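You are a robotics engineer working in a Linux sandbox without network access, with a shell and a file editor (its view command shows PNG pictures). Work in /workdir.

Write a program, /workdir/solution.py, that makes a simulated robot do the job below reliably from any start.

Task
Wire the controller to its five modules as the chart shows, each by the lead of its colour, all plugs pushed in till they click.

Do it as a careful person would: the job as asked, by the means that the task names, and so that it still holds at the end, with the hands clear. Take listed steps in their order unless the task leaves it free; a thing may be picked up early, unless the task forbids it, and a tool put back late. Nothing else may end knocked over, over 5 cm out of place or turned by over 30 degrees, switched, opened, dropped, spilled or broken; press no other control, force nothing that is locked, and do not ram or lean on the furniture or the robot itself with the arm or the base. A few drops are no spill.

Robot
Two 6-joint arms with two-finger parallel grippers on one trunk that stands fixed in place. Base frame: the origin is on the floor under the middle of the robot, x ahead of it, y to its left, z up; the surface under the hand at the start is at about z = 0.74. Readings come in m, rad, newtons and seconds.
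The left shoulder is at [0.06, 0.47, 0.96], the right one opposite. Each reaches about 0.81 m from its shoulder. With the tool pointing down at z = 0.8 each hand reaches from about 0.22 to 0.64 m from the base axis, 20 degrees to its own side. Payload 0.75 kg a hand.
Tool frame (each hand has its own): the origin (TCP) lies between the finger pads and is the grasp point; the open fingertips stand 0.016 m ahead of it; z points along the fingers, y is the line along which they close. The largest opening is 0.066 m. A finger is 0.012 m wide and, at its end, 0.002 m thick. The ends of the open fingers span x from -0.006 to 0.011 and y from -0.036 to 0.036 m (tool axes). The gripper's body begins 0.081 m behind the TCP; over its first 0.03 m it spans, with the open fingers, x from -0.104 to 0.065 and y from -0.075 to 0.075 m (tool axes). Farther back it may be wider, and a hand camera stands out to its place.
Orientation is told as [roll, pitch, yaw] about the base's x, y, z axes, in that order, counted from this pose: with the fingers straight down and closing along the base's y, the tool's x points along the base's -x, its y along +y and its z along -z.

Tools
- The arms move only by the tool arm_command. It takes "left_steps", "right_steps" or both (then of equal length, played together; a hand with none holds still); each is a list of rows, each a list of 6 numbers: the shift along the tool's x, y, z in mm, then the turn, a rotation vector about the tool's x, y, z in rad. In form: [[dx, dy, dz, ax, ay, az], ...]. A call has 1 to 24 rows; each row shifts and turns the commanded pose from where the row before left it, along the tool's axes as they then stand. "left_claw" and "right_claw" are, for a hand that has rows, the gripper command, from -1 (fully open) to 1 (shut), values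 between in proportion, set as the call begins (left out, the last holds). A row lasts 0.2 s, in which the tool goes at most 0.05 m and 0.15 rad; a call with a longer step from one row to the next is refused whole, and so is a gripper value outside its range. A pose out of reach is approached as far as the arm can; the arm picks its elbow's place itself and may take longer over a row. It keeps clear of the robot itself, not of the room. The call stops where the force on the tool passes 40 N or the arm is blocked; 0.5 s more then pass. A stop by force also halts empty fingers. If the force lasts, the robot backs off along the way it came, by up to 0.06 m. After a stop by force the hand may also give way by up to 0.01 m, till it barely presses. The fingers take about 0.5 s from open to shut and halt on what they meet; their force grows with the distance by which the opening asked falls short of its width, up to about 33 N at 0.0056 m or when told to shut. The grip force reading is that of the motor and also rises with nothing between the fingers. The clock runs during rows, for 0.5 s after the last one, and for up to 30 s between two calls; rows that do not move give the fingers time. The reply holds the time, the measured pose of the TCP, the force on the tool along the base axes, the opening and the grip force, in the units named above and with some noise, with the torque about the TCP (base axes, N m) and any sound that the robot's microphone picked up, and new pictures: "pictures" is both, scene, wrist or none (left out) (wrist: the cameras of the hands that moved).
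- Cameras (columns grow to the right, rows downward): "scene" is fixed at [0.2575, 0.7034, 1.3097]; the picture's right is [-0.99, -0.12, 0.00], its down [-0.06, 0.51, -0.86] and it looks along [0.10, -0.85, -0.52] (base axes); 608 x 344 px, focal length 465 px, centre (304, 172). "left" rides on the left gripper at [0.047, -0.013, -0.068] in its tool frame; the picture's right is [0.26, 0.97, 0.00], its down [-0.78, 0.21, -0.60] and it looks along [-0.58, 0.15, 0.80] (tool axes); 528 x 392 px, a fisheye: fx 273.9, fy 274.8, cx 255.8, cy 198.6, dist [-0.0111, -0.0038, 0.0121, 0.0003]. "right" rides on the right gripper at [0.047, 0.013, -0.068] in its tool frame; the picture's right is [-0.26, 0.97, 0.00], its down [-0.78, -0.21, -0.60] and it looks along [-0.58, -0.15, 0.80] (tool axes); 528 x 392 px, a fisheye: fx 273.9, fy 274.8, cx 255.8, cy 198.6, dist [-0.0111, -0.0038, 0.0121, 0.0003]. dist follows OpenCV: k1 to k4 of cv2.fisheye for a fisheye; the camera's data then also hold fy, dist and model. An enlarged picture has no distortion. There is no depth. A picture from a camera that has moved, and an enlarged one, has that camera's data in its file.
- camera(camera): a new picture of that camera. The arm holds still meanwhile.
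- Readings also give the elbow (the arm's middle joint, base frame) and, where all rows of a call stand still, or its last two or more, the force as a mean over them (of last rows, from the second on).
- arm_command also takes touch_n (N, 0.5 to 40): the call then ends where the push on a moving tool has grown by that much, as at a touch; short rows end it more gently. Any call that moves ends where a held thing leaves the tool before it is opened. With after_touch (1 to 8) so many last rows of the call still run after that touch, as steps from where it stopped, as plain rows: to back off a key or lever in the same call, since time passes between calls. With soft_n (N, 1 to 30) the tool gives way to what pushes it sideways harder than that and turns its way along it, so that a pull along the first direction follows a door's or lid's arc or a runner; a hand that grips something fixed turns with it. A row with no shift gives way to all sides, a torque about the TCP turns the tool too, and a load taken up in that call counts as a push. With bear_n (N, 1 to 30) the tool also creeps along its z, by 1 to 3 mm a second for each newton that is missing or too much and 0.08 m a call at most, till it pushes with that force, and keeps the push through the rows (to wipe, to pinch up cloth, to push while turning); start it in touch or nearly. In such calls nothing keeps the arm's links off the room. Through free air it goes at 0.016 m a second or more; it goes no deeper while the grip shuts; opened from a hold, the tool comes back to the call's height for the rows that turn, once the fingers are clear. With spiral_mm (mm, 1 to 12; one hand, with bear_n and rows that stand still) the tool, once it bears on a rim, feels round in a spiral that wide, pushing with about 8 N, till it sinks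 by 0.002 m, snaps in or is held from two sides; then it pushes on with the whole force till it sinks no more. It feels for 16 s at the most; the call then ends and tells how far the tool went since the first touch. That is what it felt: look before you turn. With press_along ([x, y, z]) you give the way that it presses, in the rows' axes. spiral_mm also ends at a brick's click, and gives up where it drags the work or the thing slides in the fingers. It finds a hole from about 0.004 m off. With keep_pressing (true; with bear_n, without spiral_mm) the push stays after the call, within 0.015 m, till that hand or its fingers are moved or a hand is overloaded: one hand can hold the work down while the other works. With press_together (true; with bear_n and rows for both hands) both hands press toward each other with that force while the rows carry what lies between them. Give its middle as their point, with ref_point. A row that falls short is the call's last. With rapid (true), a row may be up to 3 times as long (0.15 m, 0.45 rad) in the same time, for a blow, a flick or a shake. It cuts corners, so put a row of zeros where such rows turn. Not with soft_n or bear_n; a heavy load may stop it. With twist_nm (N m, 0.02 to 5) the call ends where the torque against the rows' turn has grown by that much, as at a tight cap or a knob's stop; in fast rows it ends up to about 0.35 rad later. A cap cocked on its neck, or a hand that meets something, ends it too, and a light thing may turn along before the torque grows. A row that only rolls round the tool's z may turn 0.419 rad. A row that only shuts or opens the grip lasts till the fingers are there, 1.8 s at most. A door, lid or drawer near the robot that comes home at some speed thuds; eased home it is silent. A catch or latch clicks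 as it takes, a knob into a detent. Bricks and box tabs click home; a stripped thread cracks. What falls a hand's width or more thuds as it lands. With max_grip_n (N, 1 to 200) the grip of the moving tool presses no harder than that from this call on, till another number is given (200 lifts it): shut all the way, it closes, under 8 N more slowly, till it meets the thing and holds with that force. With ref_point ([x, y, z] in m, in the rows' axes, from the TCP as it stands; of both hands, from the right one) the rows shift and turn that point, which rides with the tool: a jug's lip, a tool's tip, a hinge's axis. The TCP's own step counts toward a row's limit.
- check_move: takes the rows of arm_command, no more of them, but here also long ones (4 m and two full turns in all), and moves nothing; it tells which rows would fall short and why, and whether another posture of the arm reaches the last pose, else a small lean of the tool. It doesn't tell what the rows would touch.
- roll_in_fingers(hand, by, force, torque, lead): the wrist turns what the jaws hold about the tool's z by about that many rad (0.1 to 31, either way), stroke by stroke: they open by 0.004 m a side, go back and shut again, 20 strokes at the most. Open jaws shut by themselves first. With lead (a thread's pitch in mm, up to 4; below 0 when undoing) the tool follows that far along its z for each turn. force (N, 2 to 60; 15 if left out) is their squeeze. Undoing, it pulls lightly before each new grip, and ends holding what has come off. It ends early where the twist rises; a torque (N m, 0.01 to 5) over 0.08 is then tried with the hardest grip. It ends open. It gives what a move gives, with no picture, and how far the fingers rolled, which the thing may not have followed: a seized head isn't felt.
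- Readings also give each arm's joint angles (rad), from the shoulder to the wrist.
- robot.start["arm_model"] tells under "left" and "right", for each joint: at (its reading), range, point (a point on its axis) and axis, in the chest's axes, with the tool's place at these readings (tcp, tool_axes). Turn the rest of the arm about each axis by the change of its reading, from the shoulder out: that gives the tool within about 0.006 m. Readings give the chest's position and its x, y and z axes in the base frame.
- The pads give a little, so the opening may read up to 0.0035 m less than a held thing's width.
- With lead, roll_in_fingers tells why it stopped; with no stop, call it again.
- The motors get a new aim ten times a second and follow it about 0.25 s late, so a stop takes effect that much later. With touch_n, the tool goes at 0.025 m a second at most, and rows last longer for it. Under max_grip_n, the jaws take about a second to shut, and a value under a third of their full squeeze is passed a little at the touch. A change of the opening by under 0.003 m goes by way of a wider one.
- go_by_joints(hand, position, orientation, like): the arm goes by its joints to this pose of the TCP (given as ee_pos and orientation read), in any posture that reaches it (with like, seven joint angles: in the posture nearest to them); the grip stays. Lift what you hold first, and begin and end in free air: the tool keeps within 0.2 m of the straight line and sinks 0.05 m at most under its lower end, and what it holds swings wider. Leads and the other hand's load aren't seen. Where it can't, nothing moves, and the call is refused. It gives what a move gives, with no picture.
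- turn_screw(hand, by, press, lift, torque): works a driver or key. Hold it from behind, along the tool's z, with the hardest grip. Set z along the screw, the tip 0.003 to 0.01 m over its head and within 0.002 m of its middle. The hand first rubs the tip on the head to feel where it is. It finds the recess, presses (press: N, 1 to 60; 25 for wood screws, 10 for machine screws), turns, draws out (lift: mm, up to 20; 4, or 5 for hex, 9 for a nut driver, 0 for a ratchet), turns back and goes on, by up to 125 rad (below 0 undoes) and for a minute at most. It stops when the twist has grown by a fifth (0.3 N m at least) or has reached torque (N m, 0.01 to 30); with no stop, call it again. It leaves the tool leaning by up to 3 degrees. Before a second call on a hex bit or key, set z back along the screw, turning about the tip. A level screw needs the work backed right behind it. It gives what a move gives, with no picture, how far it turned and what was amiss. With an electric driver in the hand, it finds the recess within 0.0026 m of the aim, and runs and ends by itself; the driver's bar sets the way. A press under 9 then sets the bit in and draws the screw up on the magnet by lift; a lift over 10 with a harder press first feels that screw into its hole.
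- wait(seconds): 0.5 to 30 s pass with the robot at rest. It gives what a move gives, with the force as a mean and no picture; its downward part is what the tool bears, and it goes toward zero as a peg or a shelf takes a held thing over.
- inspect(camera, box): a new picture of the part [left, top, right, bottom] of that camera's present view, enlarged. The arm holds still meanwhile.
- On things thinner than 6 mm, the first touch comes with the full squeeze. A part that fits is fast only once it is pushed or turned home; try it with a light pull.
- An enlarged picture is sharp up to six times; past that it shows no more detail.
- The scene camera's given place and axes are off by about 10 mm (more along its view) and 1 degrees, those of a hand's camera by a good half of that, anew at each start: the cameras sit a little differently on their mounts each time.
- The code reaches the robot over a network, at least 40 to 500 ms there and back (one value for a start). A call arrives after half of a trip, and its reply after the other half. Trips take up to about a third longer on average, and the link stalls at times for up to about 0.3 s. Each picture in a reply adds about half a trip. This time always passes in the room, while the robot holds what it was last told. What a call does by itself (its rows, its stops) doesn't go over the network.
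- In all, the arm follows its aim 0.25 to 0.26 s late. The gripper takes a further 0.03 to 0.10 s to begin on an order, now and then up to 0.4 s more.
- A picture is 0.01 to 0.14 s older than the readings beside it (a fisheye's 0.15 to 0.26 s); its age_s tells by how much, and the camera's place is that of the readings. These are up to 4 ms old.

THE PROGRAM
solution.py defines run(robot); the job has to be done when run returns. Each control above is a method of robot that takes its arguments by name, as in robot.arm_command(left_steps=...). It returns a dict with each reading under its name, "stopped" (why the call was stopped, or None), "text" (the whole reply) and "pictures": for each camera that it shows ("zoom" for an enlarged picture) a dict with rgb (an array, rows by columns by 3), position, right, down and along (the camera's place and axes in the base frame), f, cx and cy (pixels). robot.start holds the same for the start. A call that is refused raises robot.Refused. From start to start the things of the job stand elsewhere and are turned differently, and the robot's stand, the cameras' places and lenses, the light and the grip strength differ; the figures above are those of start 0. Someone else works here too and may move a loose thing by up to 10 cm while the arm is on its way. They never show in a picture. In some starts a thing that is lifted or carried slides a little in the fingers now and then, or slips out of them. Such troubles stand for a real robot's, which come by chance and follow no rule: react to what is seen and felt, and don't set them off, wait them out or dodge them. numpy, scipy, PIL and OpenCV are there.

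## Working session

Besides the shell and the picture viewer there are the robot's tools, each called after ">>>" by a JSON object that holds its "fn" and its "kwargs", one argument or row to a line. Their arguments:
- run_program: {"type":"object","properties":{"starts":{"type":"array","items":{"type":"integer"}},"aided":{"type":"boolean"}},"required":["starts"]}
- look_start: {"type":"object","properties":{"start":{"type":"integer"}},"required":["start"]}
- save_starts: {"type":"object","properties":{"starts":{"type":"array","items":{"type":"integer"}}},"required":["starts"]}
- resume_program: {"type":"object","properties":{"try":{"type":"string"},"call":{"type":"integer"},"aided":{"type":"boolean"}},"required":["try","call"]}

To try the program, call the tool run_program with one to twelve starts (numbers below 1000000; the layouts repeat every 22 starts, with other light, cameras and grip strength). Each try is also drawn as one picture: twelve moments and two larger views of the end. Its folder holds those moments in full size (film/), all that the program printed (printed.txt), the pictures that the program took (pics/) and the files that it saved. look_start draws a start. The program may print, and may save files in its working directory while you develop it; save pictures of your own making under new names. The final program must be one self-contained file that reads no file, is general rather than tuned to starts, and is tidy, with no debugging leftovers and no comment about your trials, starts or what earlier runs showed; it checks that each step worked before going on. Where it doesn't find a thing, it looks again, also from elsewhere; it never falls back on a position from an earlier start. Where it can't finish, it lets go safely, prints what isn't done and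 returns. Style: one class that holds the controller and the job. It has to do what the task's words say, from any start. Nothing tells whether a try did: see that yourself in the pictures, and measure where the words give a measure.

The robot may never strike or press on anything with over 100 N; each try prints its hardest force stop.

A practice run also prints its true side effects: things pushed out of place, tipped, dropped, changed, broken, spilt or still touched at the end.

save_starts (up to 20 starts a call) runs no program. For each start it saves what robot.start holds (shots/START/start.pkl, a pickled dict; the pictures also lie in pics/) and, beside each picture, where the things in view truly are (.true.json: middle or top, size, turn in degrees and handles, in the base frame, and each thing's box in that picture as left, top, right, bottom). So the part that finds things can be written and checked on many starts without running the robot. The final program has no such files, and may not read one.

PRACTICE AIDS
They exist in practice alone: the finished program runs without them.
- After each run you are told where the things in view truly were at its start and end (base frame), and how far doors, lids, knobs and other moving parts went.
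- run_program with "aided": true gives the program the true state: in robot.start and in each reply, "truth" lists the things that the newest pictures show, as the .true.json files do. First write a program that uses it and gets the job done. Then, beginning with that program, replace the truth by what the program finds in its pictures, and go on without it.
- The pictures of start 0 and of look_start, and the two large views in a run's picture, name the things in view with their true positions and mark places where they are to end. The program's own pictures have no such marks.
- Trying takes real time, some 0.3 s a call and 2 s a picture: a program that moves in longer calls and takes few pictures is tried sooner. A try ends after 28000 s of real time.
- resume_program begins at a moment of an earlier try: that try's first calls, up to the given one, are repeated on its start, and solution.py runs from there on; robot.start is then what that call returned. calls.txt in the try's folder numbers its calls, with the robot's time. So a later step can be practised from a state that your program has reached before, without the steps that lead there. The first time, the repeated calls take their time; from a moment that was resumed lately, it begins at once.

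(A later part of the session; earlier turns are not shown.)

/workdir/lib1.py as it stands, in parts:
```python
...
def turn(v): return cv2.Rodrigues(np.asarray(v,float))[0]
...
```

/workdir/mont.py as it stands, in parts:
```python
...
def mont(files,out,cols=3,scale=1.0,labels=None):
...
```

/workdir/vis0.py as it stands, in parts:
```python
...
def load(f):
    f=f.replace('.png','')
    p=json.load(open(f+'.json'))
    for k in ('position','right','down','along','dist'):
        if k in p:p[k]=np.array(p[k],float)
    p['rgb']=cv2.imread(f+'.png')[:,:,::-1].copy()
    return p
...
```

>>> {"fn": "run_program", "kwargs": {
  "starts": [3]
}}

```text
start 3: the program ran to its end; ended at 197 s after 163 calls; force stops 0; side effects: none; picture: runs/009_start3/film.png
truly, at the start (base frame, m): green lead middle [0.334, 0.046, 0.743]; green plug middle [0.44, 0.09, 0.747], turned -81.0 degrees; green plug middle [0.448, 0.036, 0.747], turned -81.0 degrees; white lead middle [0.325, -0.121, 0.744]; white plug middle [0.441, -0.104, 0.747], turned -95.0 degrees; white plug middle [0.431, -0.155, 0.747], turned -97.0 degrees; black lead middle [0.327, -0.196, 0.746]; black plug middle [0.435, -0.235, 0.747], turned -124.0 degrees; black plug middle [0.406, -0.279, 0.747], turned -125.0 degrees; yellow lead middle [0.275, 0.164, 0.743]; yellow plug middle [0.387, 0.189, 0.747], turned -91.0 degrees; yellow plug middle [0.386, 0.135, 0.747], turned -91.0 degrees; red lead middle [0.276, -0.042, 0.743]; red plug middle [0.383, -0.001, 0.747], turned -83.0 degrees; red plug middle [0.39, -0.055, 0.747], turned -83.0 degrees; divider disc middle [0.348, -0.43, 0.747], turned -90.0 degrees
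truly, at the end (base frame, m): green lead middle [0.334, 0.046, 0.743]; green plug middle [0.44, 0.09, 0.747], turned -81.0 degrees; green plug middle [0.448, 0.036, 0.747], turned -81.0 degrees; white lead middle [0.325, -0.121, 0.744]; white plug middle [0.441, -0.104, 0.747], turned -95.0 degrees; white plug middle [0.431, -0.155, 0.747], turned -97.0 degrees; black lead middle [0.327, -0.196, 0.746]; black plug middle [0.435, -0.235, 0.747], turned -124.0 degrees; black plug middle [0.406, -0.279, 0.747], turned -125.0 degrees; yellow lead middle [0.275, 0.164, 0.743]; yellow plug middle [0.387, 0.189, 0.747], turned -91.0 degrees; yellow plug middle [0.386, 0.135, 0.747], turned -91.0 degrees; red lead middle [0.276, -0.042, 0.743]; red plug middle [0.383, -0.001, 0.747], turned -83.0 degrees; red plug middle [0.39, -0.055, 0.747], turned -83.0 degrees; divider disc middle [0.348, -0.43, 0.747], turned -90.0 degrees
```

```bash
cd /workdir; python3 - <<'E'
import pickle,numpy as np,glob
f=lambda v:' '.join('%3.0f'%(x*1000) for x in v)
for d in pickle.load(open(sorted(glob.glob('runs/*/id.pkl'))[-1],'rb')): print(d[0],'%6.3f'%(d[1]*d[3]),d[2],'|',f(d[4]),'|',f(d[6]),'| %.1f'%(1000*np.linalg.norm(d[8])))
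E
```

```text
4  0.004 1 |   0   0  -1  -2  -2   0 |  -2 -11 -19   1   6   3 | 0.1
4  0.004 1 |   0   2  -2  -2   7   2 |  -2 -13 -17   3   3   1 | 0.2
4 -0.004 1 |   0   0   0   0   0   0 |  -2 -13 -15   3  -1   1 | 0.2
4 -0.004 1 |   0   0   0   0 -11   0 |  -2 -13 -15   3   6   1 | 0.0
4  0.004 1 |   0   0   0   0   7   0 |  -2 -13 -15   3   3   1 | 0.2
4 -0.004 1 |   0   2   0  -3  -1   0 |  -2 -15 -15   6   0   1 | 0.1
4  0.004 1 |   0   0  -2   0   0   2 |  -2 -15 -13   6   6  -1 | 0.1
4 -0.004 1 |   0   0   0   0   0   0 |  -2 -15 -13   6   2  -1 | 0.0
4  0.020 1 |   0   0   0   0  12   0 |  -2 -15 -13   6  10  -1 | 0.2
4  0.020 1 |   0   0   0   5  21   0 |  -2 -15 -13   1   9  -1 | 0.1
4 -0.020 1 |  -1   0   0   0  -9   0 |  -1 -15 -13   1  -2  -1 | 0.2
4 -0.020 1 |   0   0   0  -3 -21   3 |  -1 -16 -13   4   0  -4 | 0.2
4  0.020 1 |   0   0  -1   3   7  -5 |  -1 -16 -12   1   5   1 | 1.6
4 -0.020 1 |   0   0   0  -5 -21   5 |  -1 -16 -12   6   2  -4 | 0.9
4  0.020 1 |   0   0   0   3   9  -1 |  -1 -16 -12   3  12  -3 | 0.6
4 -0.020 1 |   0   0   0   0 -10   0 |  -1 -16 -12   3   2  -3 | 0.1
4  0.020 5 |   0   0   0   4  10  -7 |  -1 -16 -12  -1  10   4 | 0.1
4  0.020 5 |   0   0   1  -9  21   8 |  -1 -16 -13   8   9  -4 | 0.1
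4 -0.020 5 |   0   0   0   5 -19  -1 |  -1 -16 -13   3   8  -3 | 0.2
4 -0.020 5 |   0   0   0   0 -16  -4 |  -1 -16 -13   6   4   1 | 0.4
4  0.020 5 |   0   0   0   2  12   2 |  -1 -16 -13   4  12  -1 | 0.1
4 -0.020 5 |   0   0   0  -4 -10   5 |   1 -16 -13   3   7   1 | 1.1
4  0.020 5 |   0   0   0   0   8   0 |   1 -16 -13   3  19   1 | 0.2
4 -0.020 5 |   0   0   2  -1  -5   0 |   1 -16 -15   4   6   1 | 0.3
1  0.012 1 |   0   6   0  -4  -3   2 |   1 -10 -15   8   9  -1 | 0.2
1  0.012 1 |   0  14   0   2   3   0 |   1 -12 -15   6   6  -1 | 0.1
1 -0.012 1 |   0   0   0  -2  -1   0 |   1 -24 -15   8  11  -1 | 0.5
1 -0.012 1 |   0   0   0   2   5   0 |   1 -34 -15   8   6  -4 | 0.4
1  0.012 1 |   0   0   0   0  -5   0 |   1 -22 -15   8   7  -4 | 0.4
1 -0.012 1 |   0   0   0   7   3  -1 |   1 -34 -15   1   2  -1 | 0.2
1  0.012 1 |   0   0   0  -7  -4   5 |  -1 -22 -15   8   7  -8 | 0.3
1 -0.012 1 |  -2  -2   0   5   3   0 |   1 -32 -15   3   4  -8 | 0.2
1  0.040 1 |   2  16   0   2  -2  -5 |  -1  -8 -15   1   6  -1 | 0.3
1  0.040 1 |   0  40   0  -7  -1   7 |  -1 -10 -15   6   7  -8 | 1.4
1 -0.040 1 |   0 -13   0   2   3  -2 |  -1 -36 -13   4   4  -6 | 0.5
1 -0.040 1 |  -2 -40   0   1  -2  -3 |   1 -36 -13   3   4  -1 | 0.3
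1  0.040 1 |   0  12   0  -1  -5   0 |   1  -9 -13   4   7  -1 | 0.7
1 -0.040 1 |   0 -15   0   0   0   0 |   1 -34 -13   3   6  -1 | 0.2
1  0.040 1 |   0  14   0  -1  -1   0 |   1  -8 -13   4   7  -1 | 0.4
1 -0.040 1 |   0 -14   0   1   1   0 |   1 -34 -13   3   6  -1 | 0.3
1  0.040 5 |   0  15   0  -5   2   3 |   1 -11 -13   8   4  -4 | 0.2
1  0.040 5 |   2  37   0   2  -3   0 |  -1  -8 -13   6   7  -4 | 0.2
1 -0.040 5 |  -2 -12   0   3   3  -1 |   1 -36 -13   3   4  -3 | 0.4
1 -0.040 5 |   0 -42   0   0  -3  -4 |   1 -32 -15   3   7   1 | 0.2
1  0.040 5 |   0  17   0  -7  -2   5 |   1  -9 -15  10   9  -4 | 0.3
1 -0.040 5 |   0 -13   0   4   5  -1 |   1 -36 -15   6   4  -3 | 0.3
1  0.040 5 |   0   8   0   0  -5   0 |   1  -6 -15   6   9  -3 | 0.6
1 -0.040 5 |   0 -14   0   5   0  -4 |   1 -32 -17   1   9   1 | 0.2
2  0.030 1 |   0  -3  24  -2  -2   0 |   1 -29 -11   3  11   1 | 0.3
2  0.030 1 |   0   0  28   0   2   0 |   1 -29 -11   3   9   1 | 0.4
2 -0.030 1 |   0   0 -11   0  -2   0 |   1 -27 -30   3  11   1 | 0.8
2 -0.030 1 |  -2   0 -36   0   7   0 |   3 -27 -22   3   4   1 | 0.7
2  0.030 1 |   0   0  21  -3  -5   2 |   3 -27 -13   6   9  -1 | 0.1
2 -0.030 1 |   0  -2 -10   2  -2   0 |   3 -25 -31   4  11  -1 | 0.6
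2  0.030 1 |   0   0  12  -4   0   0 |   3 -25 -13   8  11  -1 | 0.3
2 -0.030 1 |   0   0 -14   5   0  -4 |   3 -25 -27   4  11   3 | 0.8
2  0.030 5 |   0   0  11  -6   7  11 |   3 -25  -8  10   4  -8 | 0.2
2  0.030 5 |   0  -2  35   4 -10  -7 |   3 -23 -13   6  14  -1 | 0.2
2 -0.030 5 |   0   0 -14  -2   1  -2 |   3 -23 -27   8  13   1 | 0.5
2 -0.030 5 |   0   0 -37   2   9  -2 |   3 -23 -20   8   4   3 | 0.6
2  0.030 5 |   0   0  21   4  -5   4 |   3 -22 -11   4   9  -1 | 0.2
2 -0.030 5 |   0   0 -15  -4   3   3 |   3 -22 -26   8   6  -4 | 0.4
2  0.030 5 |   0   0  12   5  -1  -1 |   3 -22  -8   3   7  -3 | 0.2
2 -0.030 5 |   0   0 -16   2   3  -2 |   3 -22 -20   1   4  -1 | 0.4
0  0.015 1 |   9   0   0  -5   0   0 |   9 -22 -20   6   4  -1 | 0.4
0  0.015 1 |  16   0   0   2  -3   0 |   8 -22 -19   4   7  -1 | 0.3
0 -0.015 1 |  -2   0   0  -6   0   3 |  -5 -22 -19  10   7  -4 | 0.3
0 -0.015 1 | -19   0   0   7   0  -5 |  -1 -22 -19   3   7   3 | 0.1
0  0.015 1 |   5   0   0  -7  -2   7 |   9 -22 -19  10   9  -4 | 0.3
0 -0.015 1 |  -4   0   0   7   0  -1 |  -2 -22 -17   3   9  -3 | 0.5
0  0.015 1 |   2   0   0   0   3  -2 |  11 -22 -17   3   6  -1 | 0.5
0 -0.015 1 |  -2   0   0   0   0  -4 |  -1 -22 -17   3   6   3 | 0.5
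0  0.015 5 |   3   0  -2  -1  -3   2 |   7 -22 -15   6   9   1 | 1.1
0  0.015 5 |  14   0   0   0   0   5 |   8 -20 -15   8   9  -4 | 0.1
0 -0.015 5 |  -6   2   2   2  -4   0 |  -1 -20 -17   6  13  -4 | 0.1
0 -0.015 5 | -14   0   0  -2  -1  -1 |  -2 -20 -17  10  14  -3 | 0.2
0  0.015 5 |   6   0   0  -1   1   5 |   7 -20 -17  13  13  -8 | 0.1
0 -0.015 5 |  -6   0   2   9   9  -5 |  -2 -20 -17   4   4  -3 | 0.2
0  0.015 5 |   4   0   0  -2  -5   0 |   9 -20 -17   6   9  -3 | 0.2
0 -0.015 5 |  -2   0   0  -4   0  -2 |  -4 -20 -17  10   9  -1 | 0.1
```

```bash
cd /workdir; cat > data.py <<'E'
import pickle,glob
def shots(pat='runs/008_start*'):
    out={}
    for d in sorted(glob.glob(pat)):
        out[int(d.split('start')[1])]=pickle.load(open(d+'/shots.pkl','rb'))
    return out
E
python3 - <<'E'
import data,mont
D=data.shots()
ims=[];L=[]
for s in (1,3,6):
    for p in D[s][0]:
        if p['tag']=='finger': ims.append(p['rgb'][:,:,::-1]);L.append(f"{s} {p['hand']}")
for s in (8,12):
    for p in [p for p in D[s][0] if isinstance(p['tag'],dict)][4:8]:
        ims.append(p['rgb'][:,:,::-1]);L.append(f"{s} {p['hand']}")
mont.mont(ims,'tmp/m.png',4,0.75,L)
E
```

```text
(no output)
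```

View /workdir/tmp/m.png

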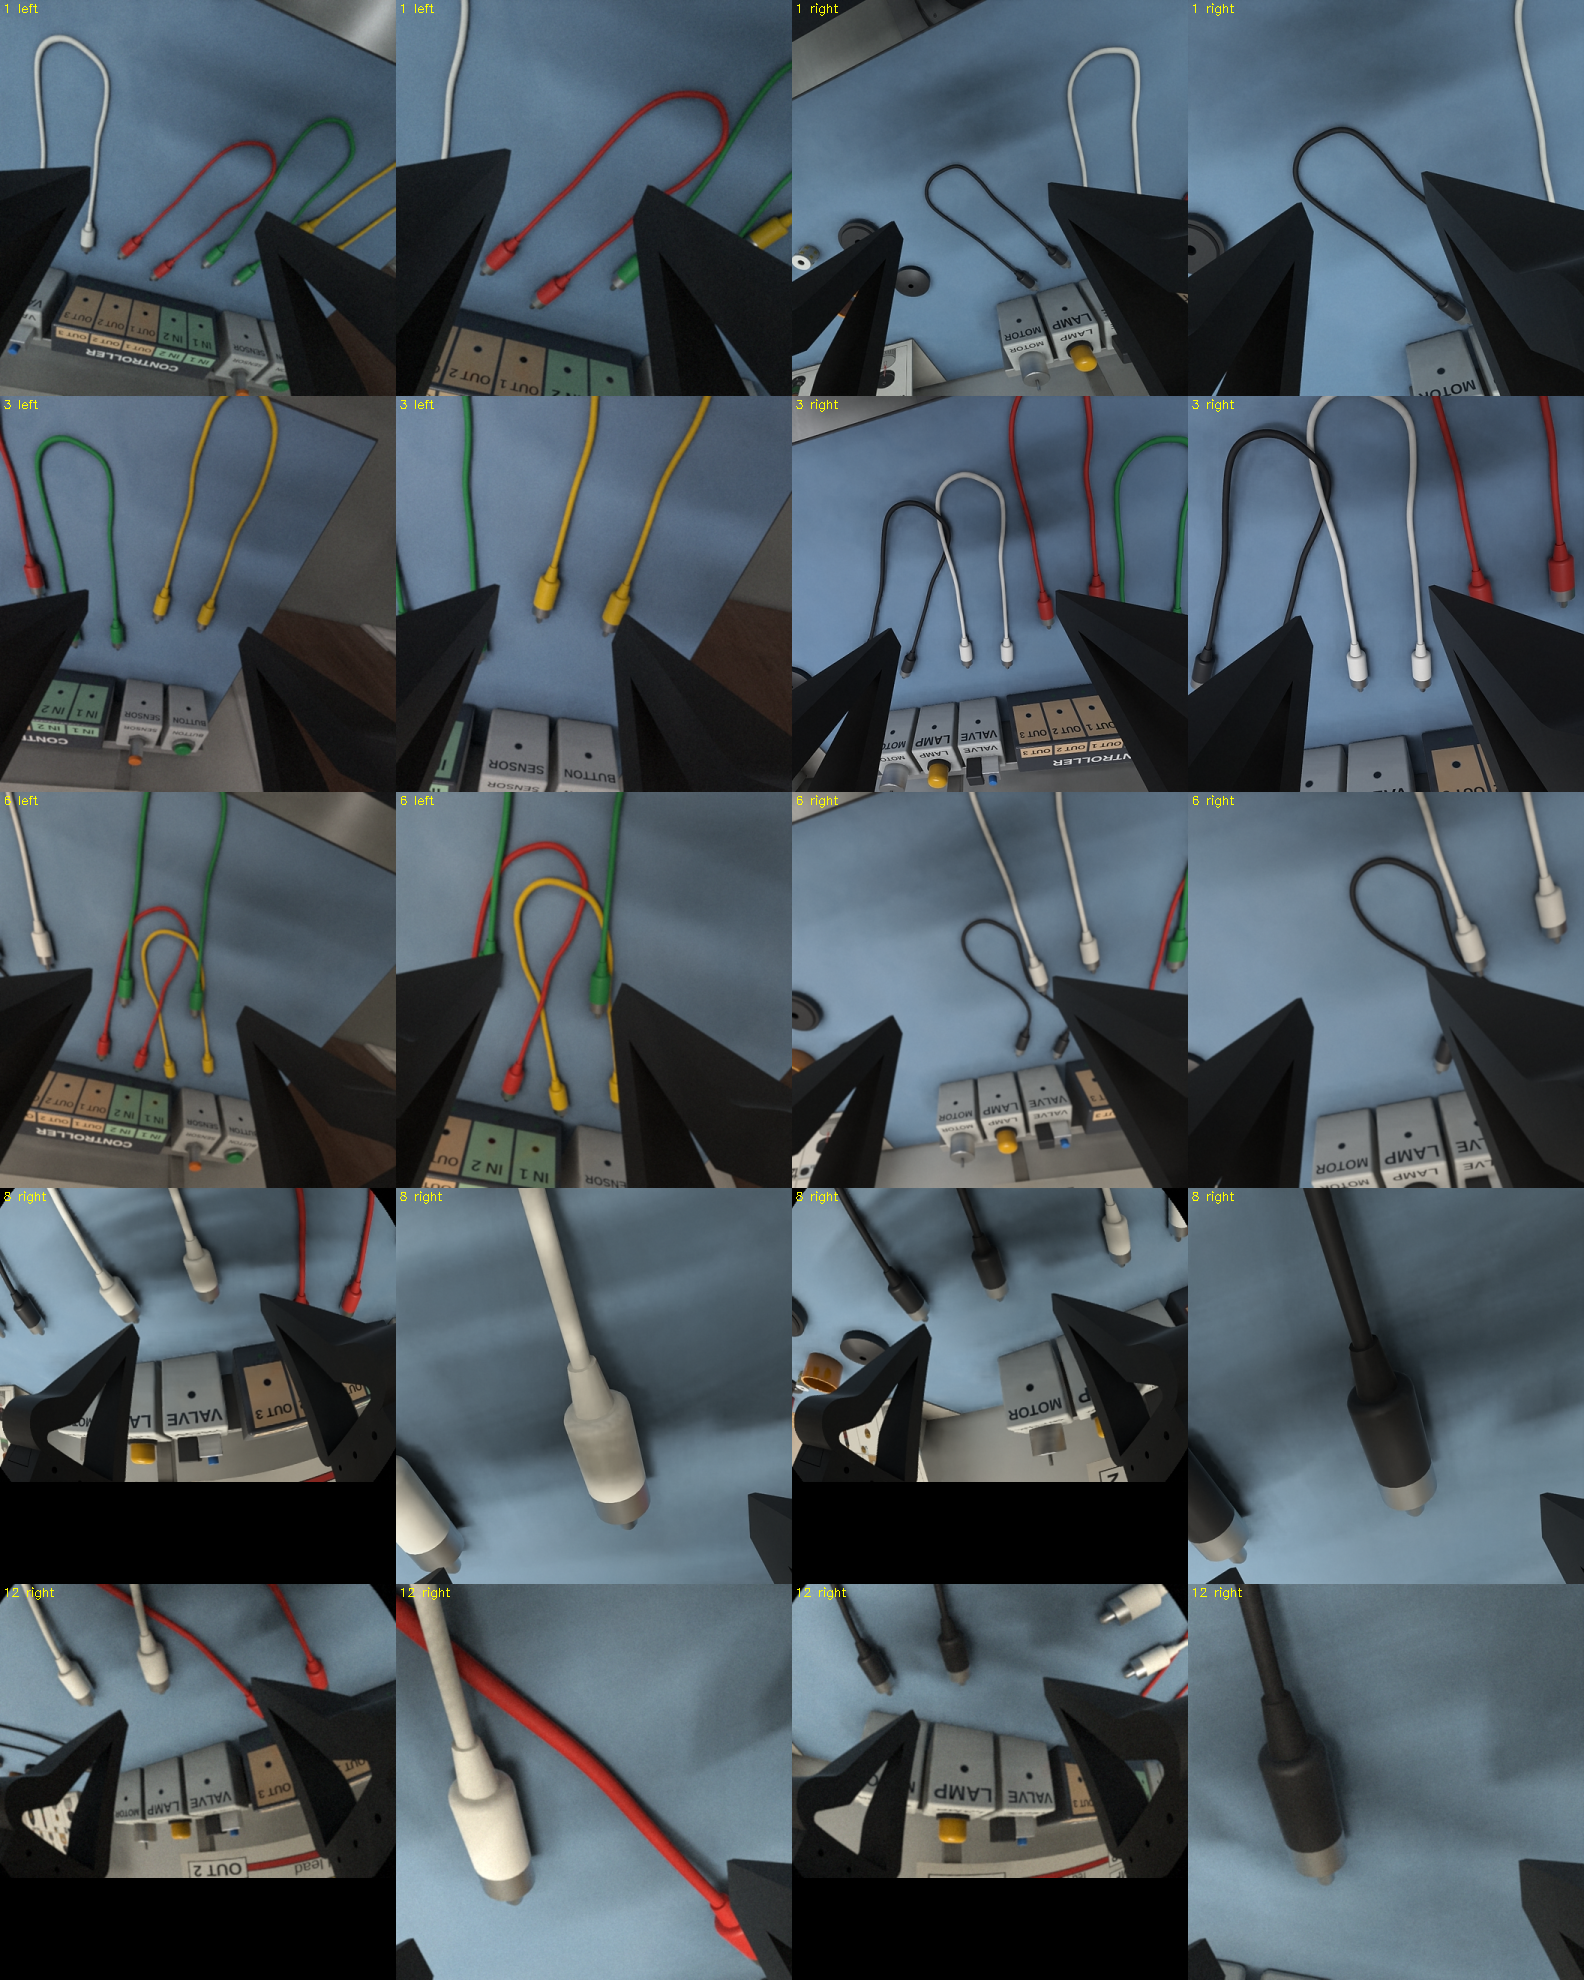

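```bash
cd /workdir; cat > vis1.py <<'E'
from lib1 import *
MM=0.001
def unit(v): return v/(np.linalg.norm(v,axis=-1,keepdims=True)+1e-12)
def pose(R,p):
    T=np.eye(4);T[:3,:3]=R;T[:3,3]=p;return T
def nudge(x): return pose(turn(x[3:6]),x[:3])
def apply(T,P): return P@T[:3,:3].T+T[:3,3]
inv=np.linalg.inv
def nominal_mount(hand):
    s=1 if hand=='right' else -1
    along=unit(np.array([-0.5768,-0.153*s,0.8024]));right=np.array([-0.256*s,0.9667,0]);right=unit(right-along*(right@along))
    return pose(np.c_[right,np.cross(along,right),along],[0.0476,0.0127*s,-0.0678])
def project(p,P):
    x,y,z=np.moveaxis(P,-1,0)
    if 'dist' in p:
        r=np.hypot(x,y)+1e-9;t=np.arctan2(r,z)
        s=t*np.polyval([*p['dist'][::-1],1],t*t)/r
    else: s=1/np.maximum(z,1e-3)
    return np.stack([p['cx']+p['f']*x*s,p['cy']+p.get('fy',p['f'])*y*s],-1)
def sample(img,uv):
    uv=uv.astype(np.float32)
    flat=uv.reshape(-1,2);n=len(flat);pad=np.zeros((-n%1024,2),np.float32)
    out=cv2.remap(img,np.vstack([flat,pad]).reshape(-1,1024,2),None,cv2.INTER_LINEAR,borderMode=cv2.BORDER_REPLICATE)
    return out.reshape(-1,*img.shape[2:])[:n].reshape(*uv.shape[:-1],*img.shape[2:])
def inside(p,uv,m=3):
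    h,w=p['rgb'].shape[:2]
    return (uv[...,0]>m)&(uv[...,0]<w-1-m)&(uv[...,1]>m)&(uv[...,1]<h-1-m)
def seg(a,b,n,out):
    """points on a..b, with a second set nudged along it"""
    a,b=np.array(a,float),np.array(b,float)
    P=a+(b-a)*((np.arange(n)+0.5)/n)[:,None]
    return np.stack([P,P+unit(b-a)*0.2,P+unit(np.array(out,float))*0.2],1)*MM
def normals(uv):
    t=unit(uv[:,1]-uv[:,0]);n=np.c_[t[:,1],-t[:,0]]
    return n*np.sign(((uv[:,2]-uv[:,0])*n).sum(1))[:,None]
def edge_profile(p,uv,n,w,reach,blur):
    t=np.arange(-reach-1,reach+1.01,1.0)
    img=cv2.GaussianBlur(p['rgb'].astype(np.float32),(0,0),blur)
    c=sample(img,uv[:,None]+t[None,:,None]*n[:,None])
    v=(c*w[:,None]).sum(2)
    return (v[:,:-2]-v[:,2:])/(c[:,1:-1].mean(2).mean(1,keepdims=True)+20)*blur,t[1:-1]
def find_edges(p,uv,n,w,reach,blur=1.0,least=0.03):
    g,t=edge_profile(p,uv,n,w,reach,blur)
    peak=(g[:,1:-1]>=g[:,:-2])&(g[:,1:-1]>=g[:,2:])
    k=np.argmax(np.where(peak,g[:,1:-1],0)*np.exp(-0.5*(t[1:-1]/(0.7*reach))**2),1)+1
    i=np.arange(len(uv));a,b,c=g[i,k-1],g[i,k],g[i,k+1]
    return t[k]+0.5*(a-c)/np.minimum(a-2*b+c,-1e-6),peak[i,k-1]&(b>least)
def fit(views,x,spread,reaches,mean=None,sigma=1.0):
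    """views: list of (pic, outline(x)->(N,3,3) camera frame, weights, mask fn)"""
    mean=x.copy() if mean is None else mean
    for reach in reaches:
        obs=[]
        for p,outline,w,mask in views:
            uv=project(p,outline(x));n=normals(uv)
            ok=inside(p,uv[:,0],reach/2+2)
            if mask is not None: ok&=~(sample(mask,uv[:,0])>0)
            d,good=find_edges(p,uv[:,0],n,w,reach,max(1.0,reach/8))
            obs.append((ok&good,uv[:,0]+n*d[:,None],n,ok))
        def res(x): return np.concatenate([((project(p,outline(x)[:,0])-e)*n).sum(1)[g] for (p,outline,_,_),(g,e,n,_) in zip(views,obs)])
        r=res(x)
        J=np.stack([(res(x+d)-r)/0.01 for d in np.diag(spread*0.01)],1)
        u0=(x-mean)/spread;du=np.zeros(len(x))
        for scale in np.geomspace(reach,max(sigma,reach/5),6):
            wt=1/(1+((r+J@du)/scale)**2)**2/(2*scale)**2
            H=J.T@(J*wt[:,None])+np.eye(len(x))
            du=-np.linalg.solve(H,J.T@(wt*r)+u0)
        x=x+du*spread
    r=r+J@du
    return NS(x=x,r=r,obs=obs,cov=np.linalg.inv(H)*np.outer(spread,spread),hits=int((np.abs(r)<1.5*sigma).sum()),seen=int(sum(o[3].sum() for o in obs)))
def draw(views,f,scale=1):
    out=[]
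    for (p,outline,w,mask),(g,e,n,ok) in zip(views,f.obs):
        im=cv2.resize(p['rgb'][:,:,::-1],None,fx=scale,fy=scale,interpolation=cv2.INTER_CUBIC)
        uv=project(p,outline(f.x)[:,0]);r=((uv-e)*n).sum(1)
        for a,o,gg,rr in zip(uv,ok,g,r):
            if inside(p,a): cv2.circle(im,tuple(int(v) for v in np.round((a+0.5)*scale-0.5)),1,(0,255,0) if gg and abs(rr)<1.5 else (0,0,255) if o else (255,0,255),-1)
        out.append(im)
    return out
GREY=np.ones(3)/3
def finger_edges(opening,k=(0,10,14,12)):
    out=[]
    for s in (-1,1):
        y=s*opening/2/MM;a=k[3]/2
        out+=[seg([a,y,16],[-a,y,16],8,[0,0,1]),seg([-a,y,16],[-a-k[0],y,-14],14,[-1,0,0]),seg([a,y+2*s,16],[a+k[1],y+s*(2+k[2]),-14],14,[1,s*0.3,0.5])]
    return np.concatenate(out)
E
cat > t2.py <<'E'
from vis1 import *
import data,mont
D=data.shots()
k=np.array([0,8,12,12.])
for it in range(1):
  ims=[]
  for s in D:
    for h in ('left','right'):
        ps=[p for p in D[s][0] if p['tag']=='finger' and p['hand']==h]
        M=nominal_mount(h)
        views=[(p,(lambda x,p=p:apply(inv(M@nudge(x)),finger_edges(p['opening'],x[6:]))),np.tile(-GREY,(72,1)),None) for p in ps]
        f=fit(views,np.r_[np.zeros(6),k],np.r_[[0.004]*3,[0.007]*3,5,5,5,1],[40,30,20,12,6,4])
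        print(s,h,f.x[:6]*1000,f.x[6:],f.hits,f.seen)
        ims+=draw(views,f)
mont.mont(ims[:12],'tmp/m.png',4,0.8)
E
python3 t2.py
```

```text
1 left [-1.676   4.2423  6.3313 -1.4602 -0.8993 -1.5444] [ 0.8466  6.028  12.0882 11.8993] 101 143
1 right [-1.9166  2.023  -5.3182 -0.2185 -0.2433  2.5456] [ 1.968   6.2354 12.5452 11.0976] 113 144
12 left [ 0.4567  5.0246  6.053  -1.467  -0.3103 -2.1623] [ 1.9188  6.4315 12.0728 11.3735] 100 141
12 right [ 2.4783  3.5273 -1.4991 -0.8763  2.5258 -0.6213] [ 1.1499  6.3965 12.9343 11.5882] 99 142
18 left [-1.1776  7.0788  1.9294 -2.3095 -1.6055  1.3398] [ 1.7957  6.1479 12.19   11.5131] 107 144
18 right [-4.0655  6.6589  2.0655 -2.5711 -3.7895  1.3977] [ 1.7261  5.867  12.9969 11.38  ] 108 144
3 left [ 2.6151 -2.5241 -2.8325  0.9464 -2.0088  1.7191] [ 1.3508  6.1882 12.5432 11.0678] 119 143
3 right [-2.5988 -3.1607  0.083   0.4227  1.3631 -4.3974] [ 1.863   6.5519 11.9634 10.9327] 121 144
6 left [ 1.8914  3.6381 -3.1977 -1.5819  0.8453  1.5972] [ 3.0252  6.0226 13.0662 11.7747] 93 144
6 right [-2.346   0.7224 -2.4214 -0.1276 -0.3206  1.0158] [ 1.6038  6.5366 11.8333 11.077 ] 117 144
8 left [-3.687  -0.6776 -4.991   0.3475 -2.2901  0.3293] [ 1.4624  6.3443 12.6227 11.8486] 92 144
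8 right [-2.4672 -0.9182 -5.5965  0.8533  0.459   2.5639] [ 1.6796  6.4367 12.4079 10.9814] 121 144
```

View /workdir/tmp/m.png

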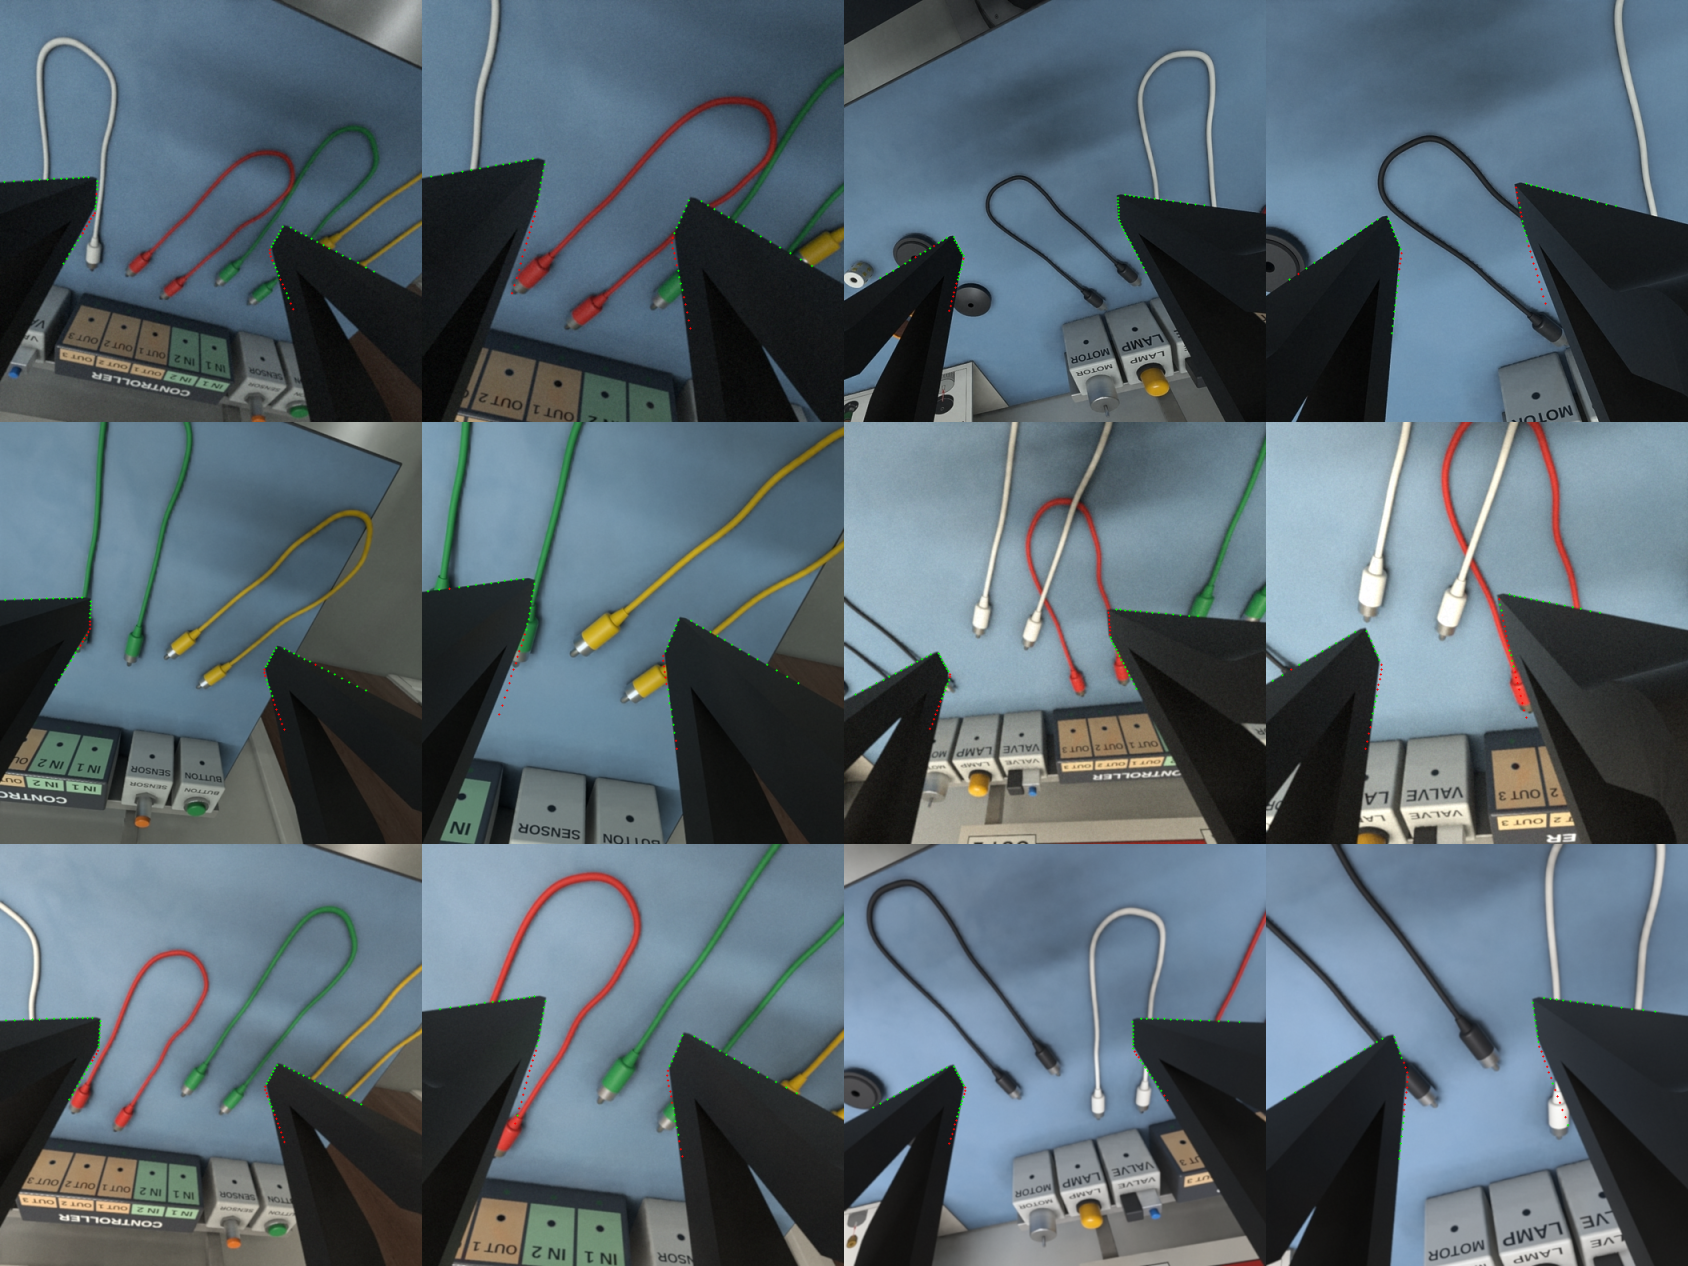

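```bash
cd /workdir; cat > t2.py <<'E'
from vis1 import *
import data,mont
from scipy.optimize import least_squares
D=data.shots()
def fe(opening,k):
    out=[]
    for s in (-1,1):
        y=opening/2/MM
        A=[k[0],s*(y+k[1]),16+k[2]];B=[-k[0],s*(y+k[9]),16-k[2]]
        out+=[seg(A,B,8,[0,0,1]),seg(B,[k[3],s*(y+k[4]),-14],14,[-1,0,0]),seg([k[0],s*(y+k[5]),16+k[8]],[k[6],s*(y+k[7]),-14],14,[1,s*0.3,0.5])]
    return np.concatenate(out)
k=np.array([5.5,0,0,-6,1.5,2,12,14.3,0,0])
X={}
for it in range(4):
  ims=[];O=[]
  for s in D:
    for h in ('left','right'):
        ps=[p for p in D[s][0] if p['tag']=='finger' and p['hand']==h]
        M=nominal_mount(h)
        views=[(p,(lambda x,p=p:apply(inv(M@nudge(x)),fe(p['opening'],k))),np.tile(-GREY,(72,1)),None) for p in ps]
        f=fit(views,np.zeros(6),np.r_[[0.004]*3,[0.007]*3],[40,30,20,12,8,6] if it<2 else [40,30,20,12,6,4])
        if it==3:print(s,h,f.x[:6]*1000,f.hits,f.seen,np.sqrt(np.diag(f.cov))*1000)
        ims+=draw(views,f);O.append((ps,M,f))
  k0=k.copy()
  def res(z):
    r=[]
    for i,(ps,M,f) in enumerate(O):
        x=z[10+6*i:16+6*i]*MM
        for p,(g,e,n,ok) in zip(ps,f.obs):
            r.append(((project(p,apply(inv(M@nudge(x)),fe(p['opening'],z[:10]))[:,0])-e)*n).sum(1)[g])
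        r.append(x/np.r_[[0.004]*3,[0.007]*3])
    return np.concatenate(r+[(z[:10]-k0)*0.1])
  z=least_squares(res,np.r_[k,np.concatenate([f.x*1000 for _,_,f in O])],loss='soft_l1',max_nfev=15)
  k=z.x[:10];print(k,np.median(np.abs(z.fun)))
print(z.x[10:].reshape(-1,6))
mont.mont(ims[:8],'tmp/m.png',4,0.8)
E
python3 t2.py
```

```text
[  4.0441  -0.0595   0.2269 -10.741    2.389   -2.1925  12.1854  15.2027  10.1764  -0.097 ] 0.17738377609716716
[  3.5013  -0.092    0.1251 -14.0093   2.857   -3.5626  12.2572  15.0825  12.9753  -0.1728] 0.14365042182771223
[  3.0301  -0.0728   0.1049 -13.9698   2.9019  -4.9667  12.6983  14.9944  16.7098  -0.1728] 0.12269115342873811
1 left [-1.6435  3.1623  6.2102 -5.7428  0.6423 -0.8702] 127 143 [0.4364 0.4086 0.2414 4.9919 4.7877 2.1399]
1 right [-1.9504  1.2373 -6.2577 -0.207  -1.2052  3.1887] 124 144 [0.5372 0.4386 0.2767 4.8435 5.1794 2.3186]
12 left [ 0.3725  4.3009  5.7859 -0.8649  2.5644 -0.8541] 120 141 [0.4365 0.3923 0.2292 4.8156 4.7524 1.981 ]
12 right [ 2.5424  3.4895 -2.4068  3.2344  2.3162  0.5839] 112 143 [0.5202 0.4464 0.2851 5.0565 5.1808 2.2712]
18 left [-1.2675  5.9683  1.6373 -5.7919  1.0639  2.1478] 128 144 [0.4533 0.3818 0.2432 4.5326 4.7072 1.9971]
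18 right [-4.2781  5.5473  1.7974 -5.3229 -3.9459  0.8448] 124 144 [0.4683 0.3969 0.2482 4.747  4.8441 2.1461]
3 left [ 2.7777 -3.5968 -3.2308 -0.4944 -1.5444  1.6986] 125 143 [0.5315 0.4262 0.259  4.8819 5.2353 2.3683]
3 right [-2.6201 -4.2025 -0.3645 -0.2627 -0.7531 -5.6816] 128 144 [0.4997 0.3981 0.2428 4.7668 5.0808 2.2711]
6 left [ 1.9064  3.9543 -7.2016 -3.6367  4.6297  4.4241] 121 144 [0.5528 0.4427 0.3063 4.745  5.2635 2.3685]
6 right [-2.1393 -0.3134 -2.7773 -1.2307 -4.0811 -0.5806] 122 144 [0.526  0.4263 0.267  4.8914 5.2177 2.2915]
8 left [-3.9157 -0.6594 -6.7251  2.7328 -2.1428 -3.2409] 120 144 [0.5306 0.4512 0.3077 5.0034 5.1373 2.4788]
8 right [-2.4279 -1.655  -6.3186  2.0833 -1.6069  2.0202] 128 144 [0.5359 0.4463 0.2697 4.9684 5.1634 2.3453]
[  2.8525  -0.0774   0.0923 -13.7575   2.8848  -5.7593  12.8704  14.9867  18.5995  -0.166 ] 0.1064175841471634
[[ -1.6532   2.6575   6.0898 -10.3147   1.109   -1.6543]
 [ -1.8188   1.1948  -6.3978   0.9236  -2.9379   3.3969]
 [  0.3416   4.2238   5.6952  -0.0653   3.4331  -0.7858]
 [  2.3755   3.7968  -2.6778   7.8737   3.8407   1.1794]
 [ -1.3458   5.6647   1.5223  -7.7163   2.3045   2.1485]
 [ -4.0764   5.1919   1.6566  -7.9622  -6.4874   1.1928]
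 [  3.1593  -3.7225  -3.3617  -0.4724  -4.8163   2.2685]
 [ -2.7783  -4.2144  -0.4795   1.3079   0.2484  -6.6614]
 [  1.4121   3.8176  -7.3715  -3.6098   9.8246   4.7757]
 [ -1.827   -0.4776  -2.8948  -1.5374  -7.6479  -0.3666]
 [ -3.7819  -0.5271  -6.8923   5.7157  -2.9446  -3.1479]
 [ -2.3792  -1.5859  -6.4489   4.5004  -2.6293   1.9318]]
```

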